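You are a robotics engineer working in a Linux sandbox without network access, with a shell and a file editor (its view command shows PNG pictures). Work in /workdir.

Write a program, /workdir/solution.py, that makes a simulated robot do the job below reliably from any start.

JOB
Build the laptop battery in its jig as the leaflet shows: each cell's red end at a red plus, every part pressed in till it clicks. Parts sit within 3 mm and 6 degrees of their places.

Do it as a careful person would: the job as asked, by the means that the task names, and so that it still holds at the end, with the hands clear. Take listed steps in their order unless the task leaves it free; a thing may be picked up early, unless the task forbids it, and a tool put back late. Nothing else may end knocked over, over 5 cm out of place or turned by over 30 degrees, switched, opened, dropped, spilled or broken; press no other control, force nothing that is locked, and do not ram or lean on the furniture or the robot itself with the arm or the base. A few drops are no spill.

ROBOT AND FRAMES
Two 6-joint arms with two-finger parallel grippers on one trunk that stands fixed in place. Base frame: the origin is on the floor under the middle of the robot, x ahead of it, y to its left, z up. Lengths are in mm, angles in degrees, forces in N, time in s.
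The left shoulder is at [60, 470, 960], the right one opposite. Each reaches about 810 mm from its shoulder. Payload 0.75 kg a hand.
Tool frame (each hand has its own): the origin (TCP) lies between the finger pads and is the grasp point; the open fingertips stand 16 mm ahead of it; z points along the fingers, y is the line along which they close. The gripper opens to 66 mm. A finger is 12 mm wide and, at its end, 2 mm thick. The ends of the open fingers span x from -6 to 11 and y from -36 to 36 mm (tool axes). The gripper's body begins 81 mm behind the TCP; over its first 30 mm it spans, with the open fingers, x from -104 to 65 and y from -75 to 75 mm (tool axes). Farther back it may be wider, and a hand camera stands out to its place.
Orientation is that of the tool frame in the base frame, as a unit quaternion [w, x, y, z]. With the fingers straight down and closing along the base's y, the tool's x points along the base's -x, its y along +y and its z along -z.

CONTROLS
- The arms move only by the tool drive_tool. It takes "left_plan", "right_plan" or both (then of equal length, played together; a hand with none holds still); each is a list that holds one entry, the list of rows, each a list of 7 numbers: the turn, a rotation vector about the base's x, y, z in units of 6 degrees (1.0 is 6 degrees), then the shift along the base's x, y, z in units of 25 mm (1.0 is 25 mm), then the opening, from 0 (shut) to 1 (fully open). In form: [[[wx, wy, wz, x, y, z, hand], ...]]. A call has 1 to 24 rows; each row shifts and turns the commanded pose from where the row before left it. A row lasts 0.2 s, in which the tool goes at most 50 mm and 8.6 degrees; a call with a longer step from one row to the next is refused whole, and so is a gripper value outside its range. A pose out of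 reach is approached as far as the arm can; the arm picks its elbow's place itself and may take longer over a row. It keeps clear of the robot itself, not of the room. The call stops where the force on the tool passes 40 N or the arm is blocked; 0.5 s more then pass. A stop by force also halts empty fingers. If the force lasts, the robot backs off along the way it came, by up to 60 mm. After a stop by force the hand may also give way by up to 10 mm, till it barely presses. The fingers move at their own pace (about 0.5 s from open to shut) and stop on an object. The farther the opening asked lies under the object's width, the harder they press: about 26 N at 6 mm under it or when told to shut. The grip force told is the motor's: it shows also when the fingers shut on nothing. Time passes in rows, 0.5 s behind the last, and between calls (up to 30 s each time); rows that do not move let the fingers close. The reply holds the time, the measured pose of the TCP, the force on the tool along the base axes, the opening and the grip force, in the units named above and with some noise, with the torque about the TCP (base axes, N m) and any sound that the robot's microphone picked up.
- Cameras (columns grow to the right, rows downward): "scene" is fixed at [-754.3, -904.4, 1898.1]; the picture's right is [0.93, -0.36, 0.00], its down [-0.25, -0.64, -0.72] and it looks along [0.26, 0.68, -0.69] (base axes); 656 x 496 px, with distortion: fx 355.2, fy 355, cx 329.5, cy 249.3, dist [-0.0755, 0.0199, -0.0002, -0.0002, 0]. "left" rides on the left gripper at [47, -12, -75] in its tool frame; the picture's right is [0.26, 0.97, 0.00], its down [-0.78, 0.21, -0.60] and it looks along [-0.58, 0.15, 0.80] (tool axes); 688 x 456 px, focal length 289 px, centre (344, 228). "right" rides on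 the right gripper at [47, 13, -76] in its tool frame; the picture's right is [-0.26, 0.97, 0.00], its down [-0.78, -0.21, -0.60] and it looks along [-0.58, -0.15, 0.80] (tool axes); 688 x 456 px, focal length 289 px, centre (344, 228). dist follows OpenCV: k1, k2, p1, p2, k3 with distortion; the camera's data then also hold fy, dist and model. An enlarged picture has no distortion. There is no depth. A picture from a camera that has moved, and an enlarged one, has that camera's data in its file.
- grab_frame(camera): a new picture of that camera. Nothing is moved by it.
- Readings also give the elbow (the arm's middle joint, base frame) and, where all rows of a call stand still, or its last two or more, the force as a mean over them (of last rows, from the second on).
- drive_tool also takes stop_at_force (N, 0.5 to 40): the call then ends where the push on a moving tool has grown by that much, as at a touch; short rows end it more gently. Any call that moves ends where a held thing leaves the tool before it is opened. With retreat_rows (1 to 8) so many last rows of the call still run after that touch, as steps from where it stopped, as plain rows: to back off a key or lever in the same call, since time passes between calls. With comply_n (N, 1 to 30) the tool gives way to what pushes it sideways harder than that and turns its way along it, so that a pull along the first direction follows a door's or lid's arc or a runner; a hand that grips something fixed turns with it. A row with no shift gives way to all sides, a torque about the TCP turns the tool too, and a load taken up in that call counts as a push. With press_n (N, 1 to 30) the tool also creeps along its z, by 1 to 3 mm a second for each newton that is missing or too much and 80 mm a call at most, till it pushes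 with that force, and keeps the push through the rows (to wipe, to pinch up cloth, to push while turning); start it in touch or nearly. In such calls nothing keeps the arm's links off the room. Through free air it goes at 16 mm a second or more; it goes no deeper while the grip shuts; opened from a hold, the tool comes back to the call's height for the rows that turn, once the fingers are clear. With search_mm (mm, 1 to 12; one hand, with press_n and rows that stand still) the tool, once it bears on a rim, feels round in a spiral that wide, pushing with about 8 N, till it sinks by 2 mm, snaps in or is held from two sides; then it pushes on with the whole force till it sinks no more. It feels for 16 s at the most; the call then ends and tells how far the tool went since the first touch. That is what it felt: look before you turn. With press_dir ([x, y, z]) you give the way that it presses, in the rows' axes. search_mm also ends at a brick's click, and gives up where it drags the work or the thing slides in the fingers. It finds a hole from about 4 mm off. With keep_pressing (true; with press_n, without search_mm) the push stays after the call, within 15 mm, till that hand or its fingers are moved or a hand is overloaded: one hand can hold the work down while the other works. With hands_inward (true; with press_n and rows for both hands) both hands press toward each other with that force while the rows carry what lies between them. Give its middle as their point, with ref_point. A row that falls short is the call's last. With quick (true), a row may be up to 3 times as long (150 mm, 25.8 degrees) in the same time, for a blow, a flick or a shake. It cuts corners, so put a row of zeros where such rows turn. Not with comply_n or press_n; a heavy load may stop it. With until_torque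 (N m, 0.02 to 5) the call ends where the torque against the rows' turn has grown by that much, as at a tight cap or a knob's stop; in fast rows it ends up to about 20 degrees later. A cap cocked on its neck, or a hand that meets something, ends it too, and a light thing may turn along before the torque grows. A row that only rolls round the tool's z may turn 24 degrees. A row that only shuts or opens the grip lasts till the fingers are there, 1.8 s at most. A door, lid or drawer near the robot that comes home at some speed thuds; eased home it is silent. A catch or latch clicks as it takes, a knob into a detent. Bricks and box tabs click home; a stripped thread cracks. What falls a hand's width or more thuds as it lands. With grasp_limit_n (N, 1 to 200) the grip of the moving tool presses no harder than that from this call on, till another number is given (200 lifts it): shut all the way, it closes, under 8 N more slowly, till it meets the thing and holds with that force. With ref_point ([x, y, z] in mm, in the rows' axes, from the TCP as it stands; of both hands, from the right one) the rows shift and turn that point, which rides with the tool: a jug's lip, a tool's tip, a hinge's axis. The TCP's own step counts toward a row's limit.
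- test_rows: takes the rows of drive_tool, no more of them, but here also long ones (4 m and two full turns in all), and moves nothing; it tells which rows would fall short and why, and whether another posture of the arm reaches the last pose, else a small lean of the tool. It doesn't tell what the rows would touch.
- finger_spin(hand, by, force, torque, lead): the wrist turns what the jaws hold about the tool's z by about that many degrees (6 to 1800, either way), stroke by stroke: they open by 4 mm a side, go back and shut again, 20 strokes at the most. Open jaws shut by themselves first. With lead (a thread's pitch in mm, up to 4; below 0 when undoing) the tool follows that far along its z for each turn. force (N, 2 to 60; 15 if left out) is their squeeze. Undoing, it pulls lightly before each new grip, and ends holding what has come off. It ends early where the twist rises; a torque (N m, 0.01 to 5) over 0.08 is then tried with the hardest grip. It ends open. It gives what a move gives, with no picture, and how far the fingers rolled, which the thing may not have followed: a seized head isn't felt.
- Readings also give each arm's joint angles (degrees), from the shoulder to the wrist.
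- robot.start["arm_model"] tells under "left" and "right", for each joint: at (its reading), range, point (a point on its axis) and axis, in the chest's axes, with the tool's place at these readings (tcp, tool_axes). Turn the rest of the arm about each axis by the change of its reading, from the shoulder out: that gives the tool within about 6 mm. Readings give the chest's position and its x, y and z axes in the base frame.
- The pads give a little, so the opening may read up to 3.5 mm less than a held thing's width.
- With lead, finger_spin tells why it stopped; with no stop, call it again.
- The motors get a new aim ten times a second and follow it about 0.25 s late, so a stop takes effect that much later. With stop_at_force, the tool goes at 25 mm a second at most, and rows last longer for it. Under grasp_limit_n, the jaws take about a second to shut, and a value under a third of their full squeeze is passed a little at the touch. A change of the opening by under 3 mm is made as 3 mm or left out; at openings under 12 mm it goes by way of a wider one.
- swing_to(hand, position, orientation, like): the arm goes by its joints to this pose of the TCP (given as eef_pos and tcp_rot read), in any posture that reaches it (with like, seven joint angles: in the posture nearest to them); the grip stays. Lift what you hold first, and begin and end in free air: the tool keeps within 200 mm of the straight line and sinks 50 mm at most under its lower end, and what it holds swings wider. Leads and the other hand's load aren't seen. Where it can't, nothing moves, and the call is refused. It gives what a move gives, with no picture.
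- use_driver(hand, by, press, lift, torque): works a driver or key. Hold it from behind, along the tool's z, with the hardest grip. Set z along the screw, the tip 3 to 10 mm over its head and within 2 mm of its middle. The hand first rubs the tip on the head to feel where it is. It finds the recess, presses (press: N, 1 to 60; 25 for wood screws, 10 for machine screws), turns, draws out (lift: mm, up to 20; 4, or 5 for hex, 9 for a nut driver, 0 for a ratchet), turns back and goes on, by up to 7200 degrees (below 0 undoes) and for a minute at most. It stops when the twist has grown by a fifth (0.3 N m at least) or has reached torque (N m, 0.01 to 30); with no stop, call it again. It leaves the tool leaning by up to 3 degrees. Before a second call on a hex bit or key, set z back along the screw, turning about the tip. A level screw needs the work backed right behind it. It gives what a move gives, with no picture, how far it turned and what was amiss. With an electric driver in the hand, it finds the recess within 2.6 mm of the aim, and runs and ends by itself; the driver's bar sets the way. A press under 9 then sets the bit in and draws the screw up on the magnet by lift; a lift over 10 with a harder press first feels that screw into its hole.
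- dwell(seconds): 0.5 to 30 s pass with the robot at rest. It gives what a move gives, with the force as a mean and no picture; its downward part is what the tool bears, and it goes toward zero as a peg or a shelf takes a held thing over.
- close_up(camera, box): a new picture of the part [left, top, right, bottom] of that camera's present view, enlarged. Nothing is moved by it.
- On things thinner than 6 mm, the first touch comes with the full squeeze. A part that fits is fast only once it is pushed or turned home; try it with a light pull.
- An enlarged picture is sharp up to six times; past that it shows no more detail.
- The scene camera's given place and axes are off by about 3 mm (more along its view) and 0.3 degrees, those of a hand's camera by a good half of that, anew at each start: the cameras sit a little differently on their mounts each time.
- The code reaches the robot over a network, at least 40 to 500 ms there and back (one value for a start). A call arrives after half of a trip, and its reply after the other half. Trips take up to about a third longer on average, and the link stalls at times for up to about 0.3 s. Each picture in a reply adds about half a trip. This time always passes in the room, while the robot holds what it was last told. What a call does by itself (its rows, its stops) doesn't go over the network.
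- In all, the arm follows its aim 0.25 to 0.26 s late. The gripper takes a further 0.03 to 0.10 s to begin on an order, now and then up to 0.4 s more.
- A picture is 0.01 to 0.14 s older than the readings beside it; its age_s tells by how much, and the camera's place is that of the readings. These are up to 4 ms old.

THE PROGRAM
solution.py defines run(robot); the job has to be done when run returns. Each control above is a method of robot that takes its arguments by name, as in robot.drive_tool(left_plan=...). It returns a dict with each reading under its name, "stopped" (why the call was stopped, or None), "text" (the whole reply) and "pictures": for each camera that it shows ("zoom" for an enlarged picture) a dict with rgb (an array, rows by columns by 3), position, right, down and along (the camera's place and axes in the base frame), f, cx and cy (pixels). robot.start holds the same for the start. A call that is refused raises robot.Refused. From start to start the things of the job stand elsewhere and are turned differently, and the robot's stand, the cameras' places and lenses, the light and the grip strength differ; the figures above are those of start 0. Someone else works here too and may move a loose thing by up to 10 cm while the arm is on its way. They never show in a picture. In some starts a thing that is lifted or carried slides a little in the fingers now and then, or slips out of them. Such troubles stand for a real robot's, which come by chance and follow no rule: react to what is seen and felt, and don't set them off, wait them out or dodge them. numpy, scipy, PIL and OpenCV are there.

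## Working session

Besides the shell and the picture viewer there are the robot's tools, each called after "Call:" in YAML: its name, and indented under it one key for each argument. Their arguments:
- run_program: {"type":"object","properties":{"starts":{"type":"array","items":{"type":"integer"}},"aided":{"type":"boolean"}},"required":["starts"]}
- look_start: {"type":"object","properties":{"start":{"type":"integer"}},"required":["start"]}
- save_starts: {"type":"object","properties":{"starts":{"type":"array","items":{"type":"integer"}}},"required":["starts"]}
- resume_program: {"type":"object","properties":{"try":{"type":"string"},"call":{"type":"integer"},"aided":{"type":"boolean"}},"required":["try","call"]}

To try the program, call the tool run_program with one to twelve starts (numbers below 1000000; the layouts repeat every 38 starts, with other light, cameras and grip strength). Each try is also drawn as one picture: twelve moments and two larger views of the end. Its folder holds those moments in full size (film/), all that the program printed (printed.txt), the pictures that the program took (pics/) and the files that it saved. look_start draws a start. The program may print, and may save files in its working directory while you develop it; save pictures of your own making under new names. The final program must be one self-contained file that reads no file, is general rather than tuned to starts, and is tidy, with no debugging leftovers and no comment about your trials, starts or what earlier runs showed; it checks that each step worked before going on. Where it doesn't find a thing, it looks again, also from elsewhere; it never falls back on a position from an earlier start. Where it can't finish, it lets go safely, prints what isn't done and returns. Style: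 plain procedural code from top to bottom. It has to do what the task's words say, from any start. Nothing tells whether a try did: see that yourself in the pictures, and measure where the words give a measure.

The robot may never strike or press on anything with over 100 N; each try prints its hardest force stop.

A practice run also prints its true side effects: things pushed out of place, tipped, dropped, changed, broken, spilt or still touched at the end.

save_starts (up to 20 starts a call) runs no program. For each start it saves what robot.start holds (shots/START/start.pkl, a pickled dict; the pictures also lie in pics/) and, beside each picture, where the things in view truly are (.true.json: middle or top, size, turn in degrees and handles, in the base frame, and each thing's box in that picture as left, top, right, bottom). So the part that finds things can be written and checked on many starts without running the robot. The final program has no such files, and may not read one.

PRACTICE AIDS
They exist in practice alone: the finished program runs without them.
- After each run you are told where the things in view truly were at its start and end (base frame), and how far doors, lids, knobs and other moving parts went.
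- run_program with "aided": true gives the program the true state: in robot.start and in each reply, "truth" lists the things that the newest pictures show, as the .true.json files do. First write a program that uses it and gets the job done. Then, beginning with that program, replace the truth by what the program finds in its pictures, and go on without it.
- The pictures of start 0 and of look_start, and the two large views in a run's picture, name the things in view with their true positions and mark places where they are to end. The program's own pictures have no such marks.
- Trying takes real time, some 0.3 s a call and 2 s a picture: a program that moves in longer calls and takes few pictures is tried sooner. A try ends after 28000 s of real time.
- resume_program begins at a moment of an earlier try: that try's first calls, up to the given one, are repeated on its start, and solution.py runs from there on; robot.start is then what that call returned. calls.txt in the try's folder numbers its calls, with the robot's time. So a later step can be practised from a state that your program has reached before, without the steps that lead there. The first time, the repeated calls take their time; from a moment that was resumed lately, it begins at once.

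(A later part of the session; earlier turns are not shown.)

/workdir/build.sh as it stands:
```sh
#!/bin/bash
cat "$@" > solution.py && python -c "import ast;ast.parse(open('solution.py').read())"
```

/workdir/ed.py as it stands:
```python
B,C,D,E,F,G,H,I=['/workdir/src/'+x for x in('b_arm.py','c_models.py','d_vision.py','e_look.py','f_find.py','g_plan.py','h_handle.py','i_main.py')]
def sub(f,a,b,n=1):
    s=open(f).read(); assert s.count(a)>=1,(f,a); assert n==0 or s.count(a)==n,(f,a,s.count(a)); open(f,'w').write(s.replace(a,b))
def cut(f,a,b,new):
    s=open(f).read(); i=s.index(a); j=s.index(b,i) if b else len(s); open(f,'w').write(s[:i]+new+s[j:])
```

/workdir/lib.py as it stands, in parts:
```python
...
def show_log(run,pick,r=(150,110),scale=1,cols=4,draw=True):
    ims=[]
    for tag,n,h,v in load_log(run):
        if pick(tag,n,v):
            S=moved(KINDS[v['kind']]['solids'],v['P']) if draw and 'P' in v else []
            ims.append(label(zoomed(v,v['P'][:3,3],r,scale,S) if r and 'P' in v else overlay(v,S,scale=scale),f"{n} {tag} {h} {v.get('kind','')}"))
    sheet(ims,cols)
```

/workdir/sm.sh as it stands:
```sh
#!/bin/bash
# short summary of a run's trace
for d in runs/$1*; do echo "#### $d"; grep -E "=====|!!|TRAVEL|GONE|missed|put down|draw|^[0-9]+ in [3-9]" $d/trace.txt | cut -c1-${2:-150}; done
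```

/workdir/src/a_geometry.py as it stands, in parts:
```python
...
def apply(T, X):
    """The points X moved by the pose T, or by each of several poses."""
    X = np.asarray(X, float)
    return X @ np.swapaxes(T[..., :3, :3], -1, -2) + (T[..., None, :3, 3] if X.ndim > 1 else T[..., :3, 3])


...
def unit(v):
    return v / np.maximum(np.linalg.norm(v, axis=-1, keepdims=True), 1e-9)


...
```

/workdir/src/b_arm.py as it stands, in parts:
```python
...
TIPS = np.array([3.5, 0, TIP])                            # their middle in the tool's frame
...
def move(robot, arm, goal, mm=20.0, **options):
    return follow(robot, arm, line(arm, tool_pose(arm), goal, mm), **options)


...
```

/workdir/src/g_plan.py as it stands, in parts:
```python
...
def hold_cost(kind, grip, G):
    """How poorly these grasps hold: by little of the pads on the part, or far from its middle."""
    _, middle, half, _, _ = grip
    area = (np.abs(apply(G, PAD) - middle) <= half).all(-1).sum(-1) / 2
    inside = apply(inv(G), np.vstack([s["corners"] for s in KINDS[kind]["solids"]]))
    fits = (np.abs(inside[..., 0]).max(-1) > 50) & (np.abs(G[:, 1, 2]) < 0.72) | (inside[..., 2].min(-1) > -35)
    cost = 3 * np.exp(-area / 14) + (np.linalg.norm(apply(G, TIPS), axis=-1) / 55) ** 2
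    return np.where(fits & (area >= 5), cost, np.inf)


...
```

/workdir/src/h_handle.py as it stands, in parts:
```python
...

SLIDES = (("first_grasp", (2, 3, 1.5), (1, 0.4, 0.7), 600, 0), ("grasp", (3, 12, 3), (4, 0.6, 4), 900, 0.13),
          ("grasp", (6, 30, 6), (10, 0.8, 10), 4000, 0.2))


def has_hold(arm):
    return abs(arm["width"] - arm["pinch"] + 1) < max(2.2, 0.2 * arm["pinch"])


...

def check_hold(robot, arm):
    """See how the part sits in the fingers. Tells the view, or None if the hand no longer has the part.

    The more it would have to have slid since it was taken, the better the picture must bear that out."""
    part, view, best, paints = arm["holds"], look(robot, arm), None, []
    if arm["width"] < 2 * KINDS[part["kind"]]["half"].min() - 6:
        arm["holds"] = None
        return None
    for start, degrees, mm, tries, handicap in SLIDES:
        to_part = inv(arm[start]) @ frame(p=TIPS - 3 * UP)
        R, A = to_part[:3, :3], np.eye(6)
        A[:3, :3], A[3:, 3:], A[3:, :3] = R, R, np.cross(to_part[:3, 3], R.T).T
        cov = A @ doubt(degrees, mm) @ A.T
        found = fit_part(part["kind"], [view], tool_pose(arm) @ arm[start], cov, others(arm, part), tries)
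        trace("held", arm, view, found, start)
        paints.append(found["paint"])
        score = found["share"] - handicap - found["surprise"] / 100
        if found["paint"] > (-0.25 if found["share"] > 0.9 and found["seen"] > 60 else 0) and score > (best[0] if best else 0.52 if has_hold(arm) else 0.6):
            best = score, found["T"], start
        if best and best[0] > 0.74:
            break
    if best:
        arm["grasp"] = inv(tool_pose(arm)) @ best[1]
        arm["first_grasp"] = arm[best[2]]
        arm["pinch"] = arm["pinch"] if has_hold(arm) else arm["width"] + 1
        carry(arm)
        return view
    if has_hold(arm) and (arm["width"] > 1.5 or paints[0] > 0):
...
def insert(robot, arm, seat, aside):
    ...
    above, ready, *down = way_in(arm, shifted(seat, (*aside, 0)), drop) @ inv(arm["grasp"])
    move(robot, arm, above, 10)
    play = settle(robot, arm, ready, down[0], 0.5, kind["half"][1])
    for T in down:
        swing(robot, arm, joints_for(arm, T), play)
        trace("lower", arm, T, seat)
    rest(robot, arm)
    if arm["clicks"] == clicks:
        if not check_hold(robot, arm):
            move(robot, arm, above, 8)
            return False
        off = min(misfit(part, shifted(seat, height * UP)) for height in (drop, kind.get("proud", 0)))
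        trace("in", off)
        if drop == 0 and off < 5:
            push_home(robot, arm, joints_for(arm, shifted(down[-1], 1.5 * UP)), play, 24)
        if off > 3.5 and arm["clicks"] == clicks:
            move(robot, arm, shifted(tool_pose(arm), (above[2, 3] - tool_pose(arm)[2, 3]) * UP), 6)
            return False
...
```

View /tmp/m.png

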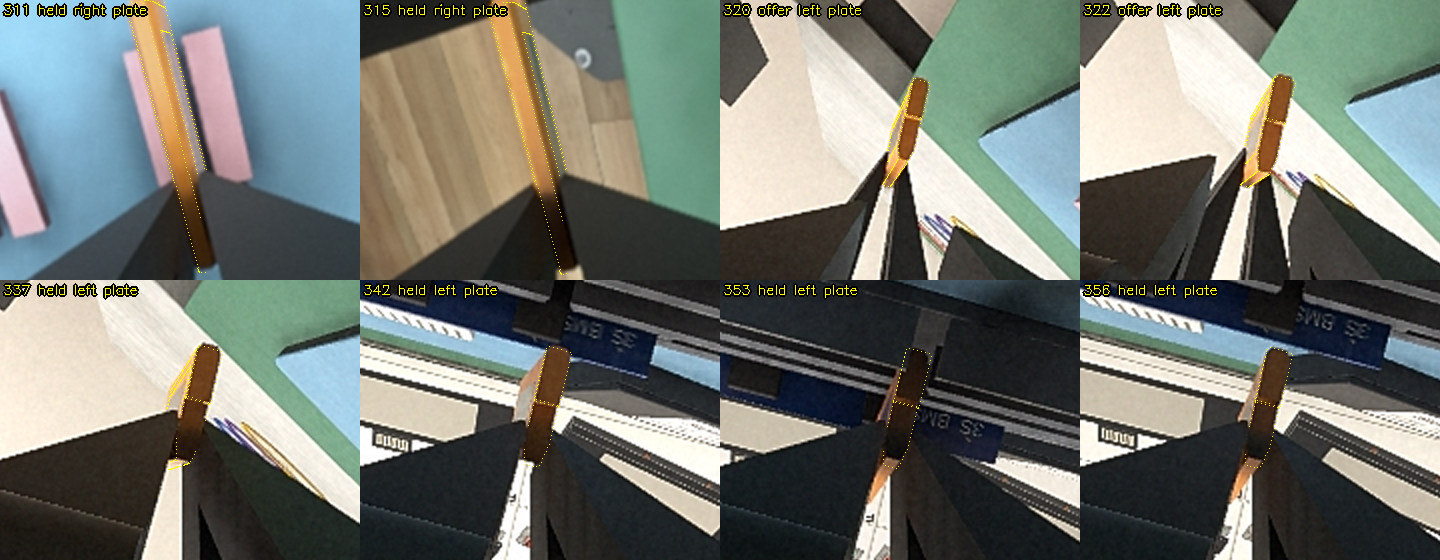

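```bash
cd /workdir && ./sm.sh 025_start9 130; awk '/========= controller/{exit} /PLAN controller/{f=1} f{print}' runs/025_start9/trace.txt | grep -vE "  look|spot|settle" | cut -c1-215
```

```text
#### runs/025_start9
130 in 6.197676120959889
150 in 8.680847706459442
217   !! ['heard: snap'] None right [22.47 -1.1  21.02] [-1.5 -0.3  8.8]
222 ========= controller [22.  0. 12.] cpu 34 t 443.7
287   !! ['heard: snap'] None left [37.17 11.22 14.47] [ 4.6 -2.3 13.5]
298 ========= connector [37.   0.  11.5] cpu 41 t 587.4
337   !! ['heard: snap'] None right [ -4.13 -35.46  12.7 ] [3.2 3.7 8.1]
343 ========= plate [ -4.5 -35.5  12. ] cpu 47 t 651.9
380   !! ['heard: snap'] None right [-10.59  35.38  13.58] [0.9 2.9 9.1]
390 ========= plate [-4.5 35.5 12. ] cpu 53 t 738.8
419 in 6.767818547821846
430 in 3.9268562207921693
470   !! ['heard: snap'] None right [  6.62 -70.47  21.57] [-4.1 -4.   7.5]
475 ========= cell [  6.5 -71.   12. ] cpu 70 t 875.8
509 in 7.299519144362123
557   !! ['heard: snap'] None right [ 5.44  0.4  20.88] [-3.  -3.7 14.8]
562 ========= cell [ 6.5  0.  12. ] cpu 85 t 1030.3
604 in 5.0734292472142695
633   !! ['heard: snap'] None left [ 7.55 70.4  21.93] [ 5.9 -4.8 15.3]
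638 ========= cell [ 6.5 71.  12. ] cpu 99 t 1162.7
691   !! ['heard: snap'] None right [-15.29 -70.35  20.84] [ 0.6  0.7 19.6]
696 ========= cell [-15.5 -71.   12. ] cpu 108 t 1271.2
748   !! ['heard: snap'] None right [-15.61   0.69  21.35] [-4.  -3.9  7.6]
753 ========= cell [-15.5   0.   12. ] cpu 117 t 1389.0
766    GONE cell [ 86.64 389.12   1.01] -0.5615907570564466
766    GONE cell [ 73.71 338.43   5.45] -0.4426445550330482
810   !! ['heard: snap'] None left [-15.73  71.4   21.93] [ 0.6 -0.1  7.5]
815 ========= cell [-15.5  71.   12. ] cpu 130 t 1509.2
918   !! ['heard: snap'] None right [  0.08 -28.86  17.26] [-0.5  0.8 16.4]
924 ========= lid [ 0.   0.  18.5] cpu 141 t 1726.8
72 PLAN controller [-106.78 -135.96    2.28] 4.7 r w18 tip[4, 1, 0] a[1.0, 0.3, 0.0] | l w5 tip[0, 30, 3] a[-0.0, -0.3, -1.0] @[-79, 116, 65]
76    pick share 0.98 seen 232 sur 0.1 paint 0.85/0.93 [-106.76 -135.86    2.31] true [-107, -136, 2] -65.0/104
87    held first_grasp share 0.97 seen 219 sur 0.7 paint 0.81/0.82 w 16.8 d [ 1.04 -0.31  0.4 ] [ 0.51 -0.13 -0.05] at [-110.95 -138.62   29.34] true [-111, -139, 29] -65.0/105
87 PLAN controller [-110.95 -138.62   29.34] 4.1 r w18 tip[3, 1, 0] a[1.0, 0.3, 0.0] | l w5 tip[0, 30, 3] a[-0.0, -0.3, -1.0] @[-80, 24, 65]
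90    held first_grasp share 0.94 seen 219 sur 0.5 paint 0.80/0.79 w 16.8 d [ 0.73 -0.35  0.29] [ 0.49 -0.13 -0.05] at [-77.89  25.23  64.42] true [-78, 25, 65] 147.0/70
94    offer share 0.78 seen 123 sur 1.3 paint 0.34/0.50 [-0.1   1.13  0.26 -1.11  0.44  0.22] [-78.02  25.22  65.62] true [-78, 25, 65] 147.0/70
96    offer share 0.77 seen 155 sur 1.8 paint 0.34/0.50 [-0.47  0.9   0.21 -1.31  0.86 -0.68] [-78.89  24.69  65.59] true [-78, 25, 65] 147.0/70
110    held first_grasp share 0.85 seen 155 sur 0.7 paint 0.30/0.38 w 3.9 d [-0.15 -1.45 -0.01] [-0.9   0.09  0.98] at [-78.37  23.97  64.93] true [-78, 25, 64] 147.0/70
110 PLAN controller [-78.37  23.97  64.93] 0.4 l w5 tip[0, 30, 2] a[0.0, -0.3, -1.0]
113    held first_grasp share 0.84 seen 131 sur 0.0 paint 0.32/0.31 w 3.9 d [-0.04 -0.23  0.07] [-0.23  0.03  0.09] at [21.66 -3.59 42.63] true [22, -4, 42] 90.0/7
113        shell share 0.79 seen 626 sur 0.0 [ 0.    0.01  0.   -0.01 -0.    0.01]
127      lower want [-2.86  2.25  3.99] is [-3.12  0.14  0.12  0.62  0.74  8.95] F [-10.3  10.3   4.7]
128      lower want [-0.   0.5 -1.5] is [-0.15 -0.32 -0.23  0.75 -0.41  2.01] F [-10.3  10.7   4. ]
130    held first_grasp share 0.79 seen 169 sur 5.0 paint 0.25/0.31 w 3.9 d [-3.72  2.13 -1.01] [ 0.75  0.61 -1.27] at [21.79 -1.09 15.54] true [23, 0, 14] 90.0/1
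130    held grasp share 0.80 seen 190 sur 6.3 paint 0.00/0.25 w 3.9 d [ -0.13 -10.67   1.34] [-0.91  1.67 -0.95] at [20.74  0.41 14.78] true [23, 0, 14] 90.0/1
130    held grasp share 0.69 seen 166 sur 0.6 paint 0.30/0.38 w 3.9 d [ 0.44 12.1  -1.21] [  1.04  -1.08 -10.51] at [23.42  1.14 24.52] true [23, 0, 14] 90.0/1
130 in 6.197676120959889
131 PLAN controller [22.79 -1.84 40.2 ] 0.5 l w5 tip[1, 31, 2] a[0.1, -0.2, -1.0]
133    held first_grasp share 0.83 seen 156 sur 0.2 paint 0.32/0.31 w 3.9 d [ 0.56 -0.7   0.44] [-0.29  0.06  0.39] at [21.22 -1.61 34.37] true [22, -1, 34] 90.0/5
133        shell share 0.78 seen 649 sur 0.0 [ 0.    0.    0.01  0.02 -0.05  0.01]
147      lower want [-2.87  2.25  3.99] is [-3.52 -0.33  0.02  0.91  0.29  9.49] F [-8.8 10.5  6.2]
148      lower want [-0.   0.5 -1.5] is [-0.52 -0.01 -0.05  1.33 -0.13  7.25] F [-11.7  13.2   9.5]
150    held first_grasp share 0.88 seen 158 sur 0.2 paint 0.32/0.31 w 3.9 d [ 0.87 -0.33 -0.02] [-0.07 -0.18  0.12] at [23.4  -0.57 19.68] true [24, 0, 19] 91.0/1
150 in 8.680847706459442
151 PLAN controller [21.95 -1.33 35.1 ] 0.7 l w5 tip[0, 30, 2] a[-0.0, -0.3, -1.0]
153    held first_grasp share 0.88 seen 154 sur 6.6 paint 0.32/0.31 w 3.9 d [-4.37 -0.85 -1.19] [0.08 0.78 0.25] at [22.64 -2.27 39.53] true [24, -2, 39] 90.0/6
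153        shell share 0.81 seen 698 sur 0.0 [ 0.    0.   -0.01 -0.01 -0.02  0.01]
164      lower want [-2.86  2.95  3.99] is [-3.78 -0.61 -0.47  1.41 -1.8  12.86] F [-8.5  7.8  7.8]
165      lower want [ 0.   1.2 -1.5] is [-1.06 -0.41 -0.19  2.06 -2.65  9.98] F [-10.6  12.8  10. ]
167    held first_grasp share 0.61 seen 150 sur 4.5 paint 0.30/0.38 w 3.9 d [-3.52  1.86 -0.7 ] [ 1.04  0.67 -1.09] at [23.8  -3.27 23.58] true [25, -2, 21] 89.0/4
167    held grasp share 0.76 seen 125 sur 0.9 paint 0.41/0.38 w 3.9 d [-2.35 -3.8   0.13] [-1.08  0.86  2.55] at [23.98 -2.33 19.47] true [25, -2, 21] 89.0/4
167    held grasp share 0.74 seen 159 sur 0.1 paint 0.30/0.38 w 3.9 d [-4.99  5.74 -1.56] [ 1.71  0.66 -3.05] at [23.64 -3.33 25.64] true [25, -2, 21] 89.0/4
167 in 10.321606585058024
168 PLAN controller [24.05 -3.65 33.54] 0.3 l w5 tip[0, 30, 3] a[0.0, -0.3, -0.9]
170    held first_grasp share 0.89 seen 161 sur 0.4 paint 0.30/0.38 w 3.9 d [1.05 0.13 0.3 ] [ 0.16 -0.08 -0.22] at [22.43 -1.63 39.71] true [23, -1, 41] 90.0/7
170        shell share 0.80 seen 718 sur 0.0 [ 0.    0.01 -0.    0.03 -0.05  0.01]
184      lower want [-2.86  1.55  3.99] is [-3.01  0.08 -0.3  -1.03  0.61  4.07] F [-9.1  8.6  2.7]
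185      lower want [-0.  -0.2 -1.5] is [-0.07  0.09  0.12  0.03 -0.51  1.32] F [-11.8  11.3   5. ]
187    held first_grasp share 0.72 seen 137 sur 0.3 paint 0.25/0.31 w 3.9 d [0.1  0.9  0.05] [ 0.62  0.12 -0.44] at [22.22 -1.12 13.55] true [23, 0, 14] 90.0/1
187    held grasp share 0.79 seen 195 sur 5.0 paint 0.00/0.31 w 3.9 d [ 2.18 -2.58  1.41] [-0.13  1.22 -3.67] at [21.04  0.62 16.33] true [23, 0, 14] 90.0/1
187    held grasp share 0.82 seen 164 sur 1.1 paint 0.30/0.38 w 3.9 d [-3.23  8.02 -1.51] [ 0.43 -0.13 -8.36] at [22.29  1.66 20.97] true [23, 0, 14] 90.0/1
187 in 2.565171318766845
188      push 5.0 tip [22.61 29.81 15.04] F [-5.5  6.8  5.8]
189      push 9.5 tip [22.61 29.73 14.95] F [ 1.4 -1.3  8.8]
190      push 14.0 tip [22.64 29.61 14.72] F [-4.9  6.  11.3]
191      push 18.5 tip [22.74 29.61 14.74] F [ 2.8 -1.7 15.6]
192      push 23.0 tip [22.74 29.62 14.64] F [-4.4  6.1 18.6]
202    seen controller share 0.89 seen 157 sur 0.4 paint 0.73/0.44 [ 0.41  0.21 -0.05 22.2  -0.11 12.36] true [22, 0, 13] 90.0/0
202 off 0.8312553774134691 True False 0
215      touch [22.2  -0.11 21.36] tip [22.31 -0.5  22.22] F [-0.8 -1.3  3.9]
216      push 5.0 tip [22.46 -0.46 21.94] F [-6.7 -6.9  7.8]
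217   !! ['heard: snap'] None right [22.47 -1.1  21.02] [-1.5 -0.3  8.8]
217      push 9.5 tip [22.47 -1.1  21.02] F [-1.5 -0.3  8.8]
222    seen controller share 0.89 seen 208 sur 0.2 paint 0.66/0.50 [-0.1   0.24 -0.22 22.16 -0.14 12.53] true [23, 0, 12] 90.0/0
222 off 0.42427619797363575 True True 1
```

```bash
cd /workdir && awk '$1>=395 && $1<=640' runs/025_start9/trace.txt | grep -E "PLAN|held|lower|in |push|seen|off" | cut -c1-200 | head -90
```

```text
397        look l [ -29.   37.   87.  -19.   45. -130.] share 0.81 seen 553 sur 1.0 [-0.07 -0.02 -0.01 -0.25  0.06  0.12] 
397    pick share 0.98 seen 85 sur 0.3 paint 0.61/0.75 [ 77.98 164.4    7.82] true [78, 164, 9] -73.0/0
405        look l [ -30.   39.   85.  -18.   45. -131.] share 0.84 seen 584 sur 1.1 [-0.04 -0.    0.04  0.16 -0.13  0.22] 
405    held first_grasp share 0.98 seen 90 sur 0.7 paint 0.70/0.81 w 17.2 d [-0.11 -0.16  0.38] [0.22 0.43 0.28] at [ 77.61 164.78  34.4 ] true [78, 164, 36] -73.0/1
405 PLAN cell [ 77.61 164.78  34.4 ] 2.2 l w18 tip[0, 20, 0] a[0.0, -0.3, -1.0]
408        look l [ -56.   53.   57.   -3.   42. -148.] share 0.70 seen 1085 sur 3.0 [-0.06 -0.05  0.05 -0.41 -0.33 -0.13] 
408    held first_grasp share 0.78 seen 87 sur 0.2 paint 0.63/0.67 w 17.2 d [-0.12  0.34  0.41] [ 0.28  0.23 -0.11] at [  3.91 -74.3   48.07] true [4, -75, 49] -90.0/16
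408        shell share 0.67 seen 964 sur 0.2 [-0.    0.   -0.07 -0.11 -0.18 -0.01]
416      lower want [-3.53  2.35 13.98] is [-3.7   0.17  0.1  -0.24  1.96 14.98] F [-8.1 13.2  2.3]
417      lower want [-0.   0.5  6. ] is [-0.02  0.18 -0.1  -0.24  0.4   6.56] F [-9.2 15.   1.8]
419        look l [ -57.   61.   46.    2.   52. -150.] share 0.68 seen 1121 sur 1.7 [ 0.04 -0.02 -0.05 -0.28  0.   -0.02] 
419    held first_grasp share 0.64 seen 87 sur 1.4 paint 0.74/0.64 w 17.2 d [-0.    3.44 -0.01] [ 0.35  0.09 -1.2 ] at [  6.09 -70.49  19.63] true [6, -71, 19] -90.0/15
419    held grasp share 0.91 seen 106 sur 1.2 paint 0.72/0.64 w 17.2 d [ 0.05  3.11 -0.21] [ 0.3  -0.34 -4.63] at [  5.67 -69.55  22.92] true [6, -71, 19] -90.0/15
419 in 6.767818547821846
420 PLAN cell [  6.95 -69.97  48.2 ] 3.8 l w18 tip[0, 19, -4] a[-0.0, -0.2, -1.0]
422        look l [ -56.   57.   51.   -1.   48. -149.] share 0.66 seen 1107 sur 1.4 [ 0.01 -0.09  0.02  0.18  0.08  0.01] 
422    held first_grasp share 0.85 seen 97 sur 0.5 paint 0.68/0.69 w 17.2 d [-0.1  -1.73  0.4 ] [-0.11  0.04  0.44] at [  5.33 -71.57  42.6 ] true [5, -74, 40] -90.0/14
422        shell share 0.65 seen 984 sur 0.1 [-0.    0.   -0.05 -0.08 -0.08  0.01]
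427      lower want [-3.53  2.35 13.98] is [-3.75  0.09  0.12  0.52  2.52 14.82] F [-9.1 14.2  1.7]
428      lower want [0.  0.5 9. ] is [-0.48 -0.27 -0.02  0.7  -0.15 11.94] F [-9.2 16.2  2.4]
430        look l [ -57.   61.   44.    3.   54. -151.] share 0.69 seen 1083 sur 2.6 [-0.02 -0.02  0.04 -0.11 -0.39 -0.04] 
430    held first_grasp share 0.93 seen 102 sur 0.5 paint 0.71/0.67 w 17.2 d [-0.07 -1.19  0.31] [-0.06  0.05  0.05] at [  6.95 -70.86  24.37] true [7, -73, 21] -89.0/15
430 in 3.9268562207921693
431 PLAN cell [  7.47 -72.23  43.36] 3.9 l w18 tip[0, 18, -4] a[0.0, -0.2, -1.0]
433        look l [ -56.   56.   53.   -1.   45. -149.] share 0.66 seen 1066 sur 1.6 [-0.03 -0.08 -0.   -0.07 -0.24 -0.04] 
433    held first_grasp share 0.85 seen 97 sur 0.8 paint 0.71/0.72 w 17.2 d [-0.14 -2.33  0.59] [-0.09  0.18  0.86] at [  6.22 -72.66  44.03] true [6, -75, 42] -89.0/16
433        shell share 0.67 seen 963 sur 0.2 [-0.   -0.   -0.09 -0.11 -0.21 -0.  ]
447      lower want [-3.53  3.05 13.98] is [-3.81 -0.04  0.45  1.19  2.61 14.24] F [-9.1 13.9  1.3]
448      lower want [-0.   1.2  9. ] is [-0.19  0.07  0.1   0.38  1.16  9.08] F [-9.7 15.2  1.7]
450        look l [ -57.   61.   45.    2.   53. -151.] share 0.67 seen 1074 sur 0.7 [ 0.01 -0.03  0.02 -0.13 -0.06 -0.11] 
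450    held first_grasp share 0.92 seen 103 sur 0.7 paint 0.68/0.64 w 17.2 d [-0.08 -1.83  0.34] [-0.07  0.1   0.26] at [  6.81 -70.1   21.98] true [7, -72, 19] -89.0/15
450 in 1.9172945341430487
459        look r [ 55.  34.  89. -22.  48. -95.] share 0.83 seen 1304 sur 6.6 [-0.01 -0.08 -0.09  0.92  0.09  0.14] 
459    seen cell share 0.96 seen 94 sur 1.6 paint 0.77/0.81 [ -0.4  -15.     0.06   7.11 -70.76  12.02] true [8, -72, 12] -90.0/9
459 off 0.7039179295379969 True False 0
462        look r [  46.   43.   73.   -2.   64. -135.] share 0.81 seen 1635 sur 4.9 [-0.05  0.01 -0.1   0.72 -0.11 -0.03] 
470      push 5.0 tip [  6.62 -70.47  21.57] F [-4.1 -4.   7.5]
475        look r [  49.   38.   76.   -2.   66. -133.] share 0.78 seen 1623 sur 1.1 [0.04 0.01 0.   0.16 0.13 0.11] 
475    seen cell share 0.96 seen 94 sur 0.8 paint 0.51/0.78 [ -0.26  -0.     0.12   6.51 -70.48  11.91] true [7, -72, 12] -90.0/8
475 off 0.6537416070983795 True True 1
481        look l [-31.  27. 101. -26.  44. -99.] share 0.90 seen 338 sur 0.5 [-0.04  0.01 -0.01 -0.19 -0.17  0.23] 
481    seen cell share 1.00 seen 98 sur 0.9 paint 0.74/1.00 [  0.67   0.01  -0.07  -0.22 180.4    6.95] true [0, 180, 9] -90.0/0
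483        look l [ -47.   25.  104.   17.   40. -104.] share 0.92 seen 357 sur 1.4 [-0.04  0.01 -0.05  0.1   0.    0.23] 
483    seen cell share 0.91 seen 193 sur 0.7 paint 0.82/1.00 [ -1.09   0.01  -0.1   -0.08 180.67   8.18] true [0, 180, 9] -90.0/0
483 off 180.88907271712944 False False 0
483 PLAN cell [ -0.08 180.67   8.18] 2.4 l w18 tip[0, 13, -1] a[0.0, -0.0, -1.0]
487        look l [-39.  35.  90.  -4.  55.  49.] share 0.78 seen 1260 sur 2.4 [ 0.11  0.1   0.02 -0.2   0.   -0.41] 
487    pick share 0.86 seen 112 sur 1.8 paint 0.83/1.00 [  0.11 179.99   8.17] true [0, 180, 9] -90.0/0
495        look l [-40.  35.  89.  -3.  55.  48.] share 0.78 seen 990 sur 2.7 [ 0.05  0.02  0.02  0.18  0.19 -0.09] 
495    held first_grasp share 0.82 seen 121 sur 1.0 paint 0.54/0.77 w 17.2 d [-0.   -1.32 -0.05] [0.2  0.14 0.26] at [ -0.29 180.39  37.2 ] true [0, 180, 38] -90.0/0
495 PLAN cell [ -0.29 180.39  37.2 ] 2.1 l w18 tip[0, 13, -1] a[0.0, 0.0, -1.0]
498        look l [-56.  53.  54.   8.  60.  26.] share 0.80 seen 581 sur 5.6 [ 0.15  0.1  -0.14  0.22 -0.01  0.02] 
498    held first_grasp share 0.89 seen 123 sur 0.8 paint 0.39/0.70 w 17.2 d [ 0.   -0.83 -0.68] [0.29 0.02 0.17] at [ 4.88 -4.28 47.46] true [5, -5, 48] -89.0/16
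498        shell share 0.77 seen 394 sur 0.1 [ 0.01 -0.   -0.08  0.01 -0.04  0.01]
506      lower want [-3.53  2.35 13.98] is [-3.79  0.03 -0.09 -0.14  1.43 15.51] F [-7.9 13.1  2.3]
507      lower want [0.  0.5 5. ] is [-0.24  0.34  0.34  0.27  0.97  5.72] F [-8.7 12.6  0.5]
509        look l [-57.  61.  45.  11.  68.  26.] share 0.76 seen 829 sur 3.9 [ 0.04  0.06  0.04  0.45 -0.09 -0.  ] 
509    held first_grasp share 0.58 seen 118 sur 0.6 paint 0.50/0.73 w 17.2 d [ 0.   -0.51 -0.74] [ 0.36  0.05 -0.36] at [ 5.77  0.86 18.29] true [6, 0, 19] -90.0/15
509    held grasp share 0.82 seen 125 sur 1.7 paint 0.49/0.70 w 17.2 d [ 0.03  2.96 -0.71] [ 2.33 -0.17 -3.43] at [ 4.79  2.77 21.24] true [6, 0, 19] -90.0/15
509    held grasp share 0.81 seen 136 sur 0.8 paint 0.27/0.77 w 17.2 d [-0.   -1.61 -0.06] [ 5.88 -0.45 -5.5 ] at [ 4.01  6.29 23.24] true [6, 0, 19] -90.0/15
509 in 7.299519144362123
510 PLAN cell [ 3.55  2.61 47.  ] 3.3 l w18 tip[0, 10, -5] a[0.0, -0.1, -1.0]
512        look l [-59.  48.  70.  28.  42.   8.] share 0.86 seen 591 sur 7.2 [ 0.08  0.05 -0.06  0.52 -0.41  0.16] 
512    held first_grasp share 0.75 seen 135 sur 1.0 paint 0.70/0.76 w 17.2 d [-0.    0.37 -0.06] [-0.28 -0.28  0.49] at [ 8.35 -1.72 45.44] true [10, -4, 44] -92.0/31
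512    held grasp share 0.82 seen 124 sur 1.3 paint 0.72/0.77 w 17.2 d [ 0.   -2.58  0.65] [-1.87  0.14  3.03] at [ 9.93 -3.66 43.73] true [10, -4, 44] -92.0/31
512    held grasp share 0.91 seen 124 sur 0.6 paint 0.64/0.77 w 17.2 d [ 0.02 -3.34  1.01] [-2.21  0.31  3.66] at [10.37 -4.08 43.32] true [10, -4, 44] -92.0/31
512        shell share 0.82 seen 423 sur 0.1 [ 0.01 -0.   -0.01  0.04 -0.11  0.01]
526      lower want [-3.53  2.35 13.98] is [-3.58  0.01  0.09 -0.43  2.92 13.41] F [-5.8 10.3  2.8]
527      lower want [-0.   0.5  9. ] is [ 0.35 -0.12 -0.09  0.88  1.56  9.51] F [-5.5 12.4  3. ]
529        look l [-60.  53.  64.  30.  49.  10.] share 0.80 seen 753 sur 2.0 [0.07 0.08 0.05 0.14 0.04 0.1 ] 
529    held first_grasp share 0.85 seen 124 sur 0.0 paint 0.50/0.70 w 17.2 d [0.01 0.11 0.14] [ 0.03 -0.03  0.08] at [ 7.26  1.56 21.64] true [9, -1, 20] -92.0/30
529 in 2.0861564513190776
537        look r [  56.   35.   85.   -7.   41. -124.] share 0.80 seen 1430 sur 2.2 [-0.04 -0.03  0.06  0.39 -0.01  0.15] 
537    seen cell share 0.99 seen 108 sur 0.9 paint 0.74/0.83 [ -0.33 -30.     0.09   6.27   0.51  11.9 ] true [7, -1, 12] -90.0/19
537 off 0.6327469170293657 True False 0
540        look r [  49.   49.   64.    6.   60. -137.] share 0.83 seen 1640 sur 5.3 [-0.03 -0.05  0.01  0.66 -0.16  0.29] 
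554      push 5.0 tip [ 5.35  0.16 20.87] F [-4.3 -2.6  5.8]
555      push 9.5 tip [ 5.4   0.15 20.78] F [-4.2 -3.6 10.6]
556      push 14.0 tip [ 5.49  0.43 20.85] F [ 0.4 -0.1 13. ]
557      push 18.5 tip [ 5.44  0.4  20.88] F [-3.  -3.7 14.8]
562        look r [  54.   51.   52.   -2.   77. -129.] share 0.77 seen 1416 sur 3.2 [ 0.06 -0.03  0.02  0.47  0.2   0.21] 
562    seen cell share 0.97 seen 94 sur 0.2 paint 0.54/0.89 [-0.28  0.   -0.06  6.44  0.52 11.79] true [7, -1, 12] -90.0/21
562 off 0.5614673557231219 True True 1
569        look l [-47.  29.  94.  -3.  57.  10.] share 0.85 seen 1339 sur 2.7 [ 0.11  0.11  0.03 -0.03  0.42 -0.45] 
569    seen cell share 0.98 seen 92 sur 0.5 paint 0.76/0.94 [ -0.08  -1.07 167.9  -78.99 183.52   8.31] true [-79, 184, 9] 78.0/0
571        look l [-47.  39.  79.  -4.  80. 110.] share 0.71 seen 472 sur 4.4 [ 0.04 -0.01  0.12  0.27  0.65  0.2 ] 
571    seen cell share 0.94 seen 186 sur 0.0 paint 0.87/1.00 [ -0.11  -1.35 167.63 -79.1  183.56   8.55] true [-79, 184, 9] 78.0/0
571 off 193.5161022240872 False False 0
571 PLAN cell [-79.1  183.56   8.55] 1.4 l w18 tip[0, 0, -1] a[0.0, -0.0, -1.0]
575        look l [ -47.   27.  103.   -2.   51. -128.] share 0.93 seen 223 sur 0.4 [-0.01  0.   -0.   -0.05  0.18 -0.02] 
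```

```bash
cd /workdir && export OMP_NUM_THREADS=1 OPENBLAS_NUM_THREADS=1 && python -c "
from lib import *
show_log('025_start9',lambda tag,n,v: tag=='held' and n in(113,130,133,187,408,419,498,509),r=(90,100),scale=2,cols=4)
"
```

```text
(no output)
```

View /tmp/m.png

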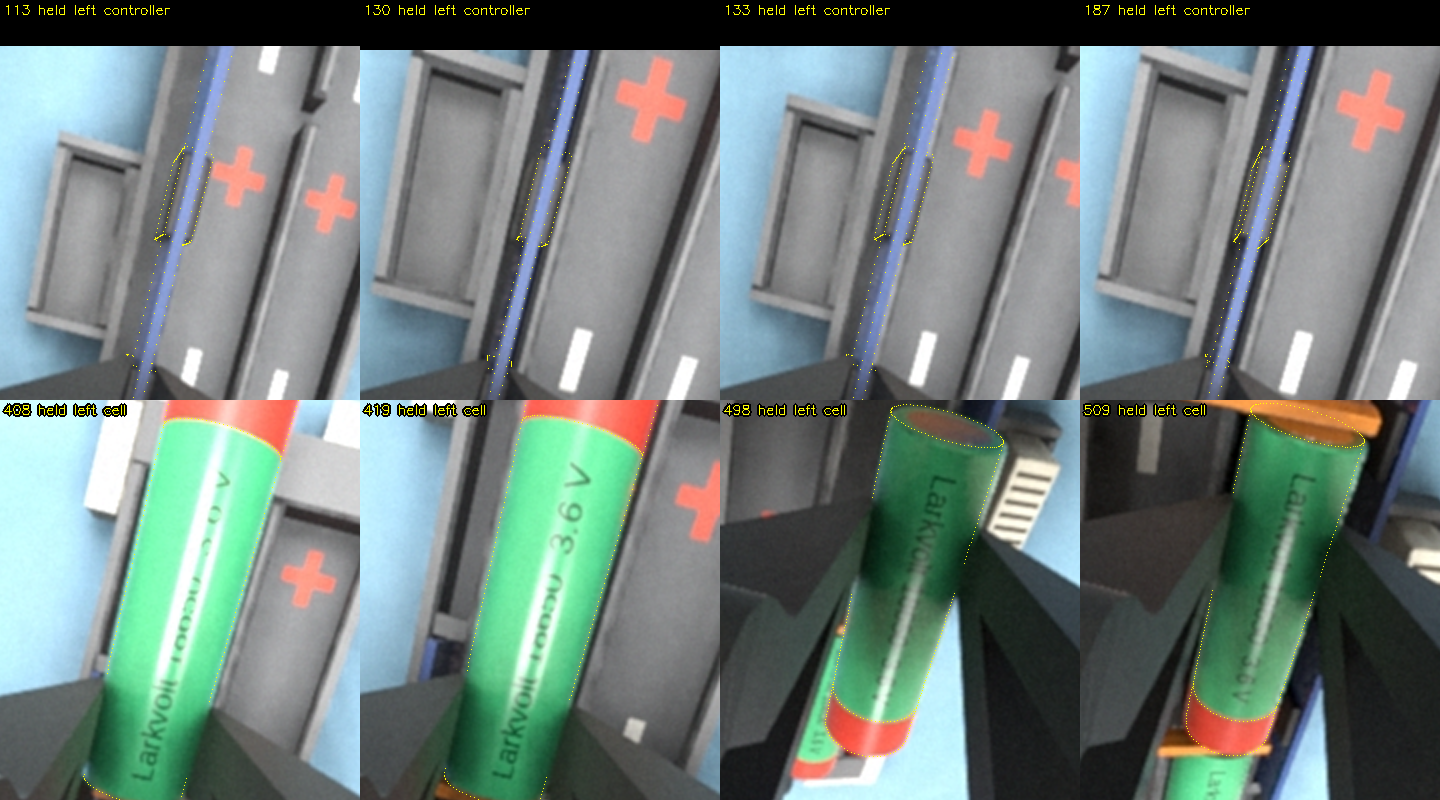

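```bash
cd /workdir && cat > /tmp/e4.py <<'EOF'
from ed import *
sub(H,'''SLIDES = (("first_grasp", (2, 3, 1.5), (1, 0.4, 0.7), 600, 0), ("grasp", (3, 12, 3), (4, 0.6, 4), 900, 0.13),
          ("grasp", (6, 30, 6), (10, 0.8, 10), 4000, 0.2))
''','''# Ways in which a part may have slid in the fingers: from which grasp, degrees, mm, draws to search, handicap.
CARRIED = (("first_grasp", (2, 3, 1.5), (1, 0.4, 0.7), 600, 0), ("grasp", (3, 12, 3), (4, 0.6, 4), 900, 0.11),
           ("grasp", (4, 30, 4), (10, 0.8, 10), 4000, 0.18))
LOWERED = (("grasp", 0.4, 0.25, 0, 0), ("grasp", (1, 14, 1), 0.4, 1500, 0.16))
''')
sub(H,"def check_hold(robot, arm):","def check_hold(robot, arm, slides=CARRIED):")
sub(H,"handicap in SLIDES:","handicap in slides:")
sub(H,'''score = found["share"] - handicap - found["surprise"] / 100''','''score = (found["share"] * found["seen"] + 8) / (found["seen"] + 20) - handicap - found["surprise"] / 100''')
sub(H,'''0.52 if has_hold(arm) else 0.6)''','''0.5 if has_hold(arm) else 0.56)''')
sub(H,"best[0] > 0.74","best[0] > 0.7")
sub(H,'''        if not check_hold(robot, arm):
            move(robot, arm, above, 8)''','''        if not check_hold(robot, arm, LOWERED):
            move(robot, arm, above, 8)''')
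sub(G,'''"""How poorly these grasps hold: by little of the pads on the part, or far from its middle."""''','''"""How poor these grasps are: by little of the pads on the part, far from its middle, or with the camera at its end."""''')
sub(G,'''    cost = 3 * np.exp(-area / 14) + (np.linalg.norm(apply(G, TIPS), axis=-1) / 55) ** 2
''','''    end_on = np.clip(np.abs(unit(apply(G, (47, 0, -76)))[:, 1]) - 0.8, 0, 1)
    cost = 3 * np.exp(-area / 14) + (np.linalg.norm(apply(G, TIPS), axis=-1) / 55) ** 2 + 10 * end_on
''')
EOF
PYTHONPATH=/workdir python /tmp/e4.py; ./build.sh src/*.py xc.py
```

```text
(no output)
```

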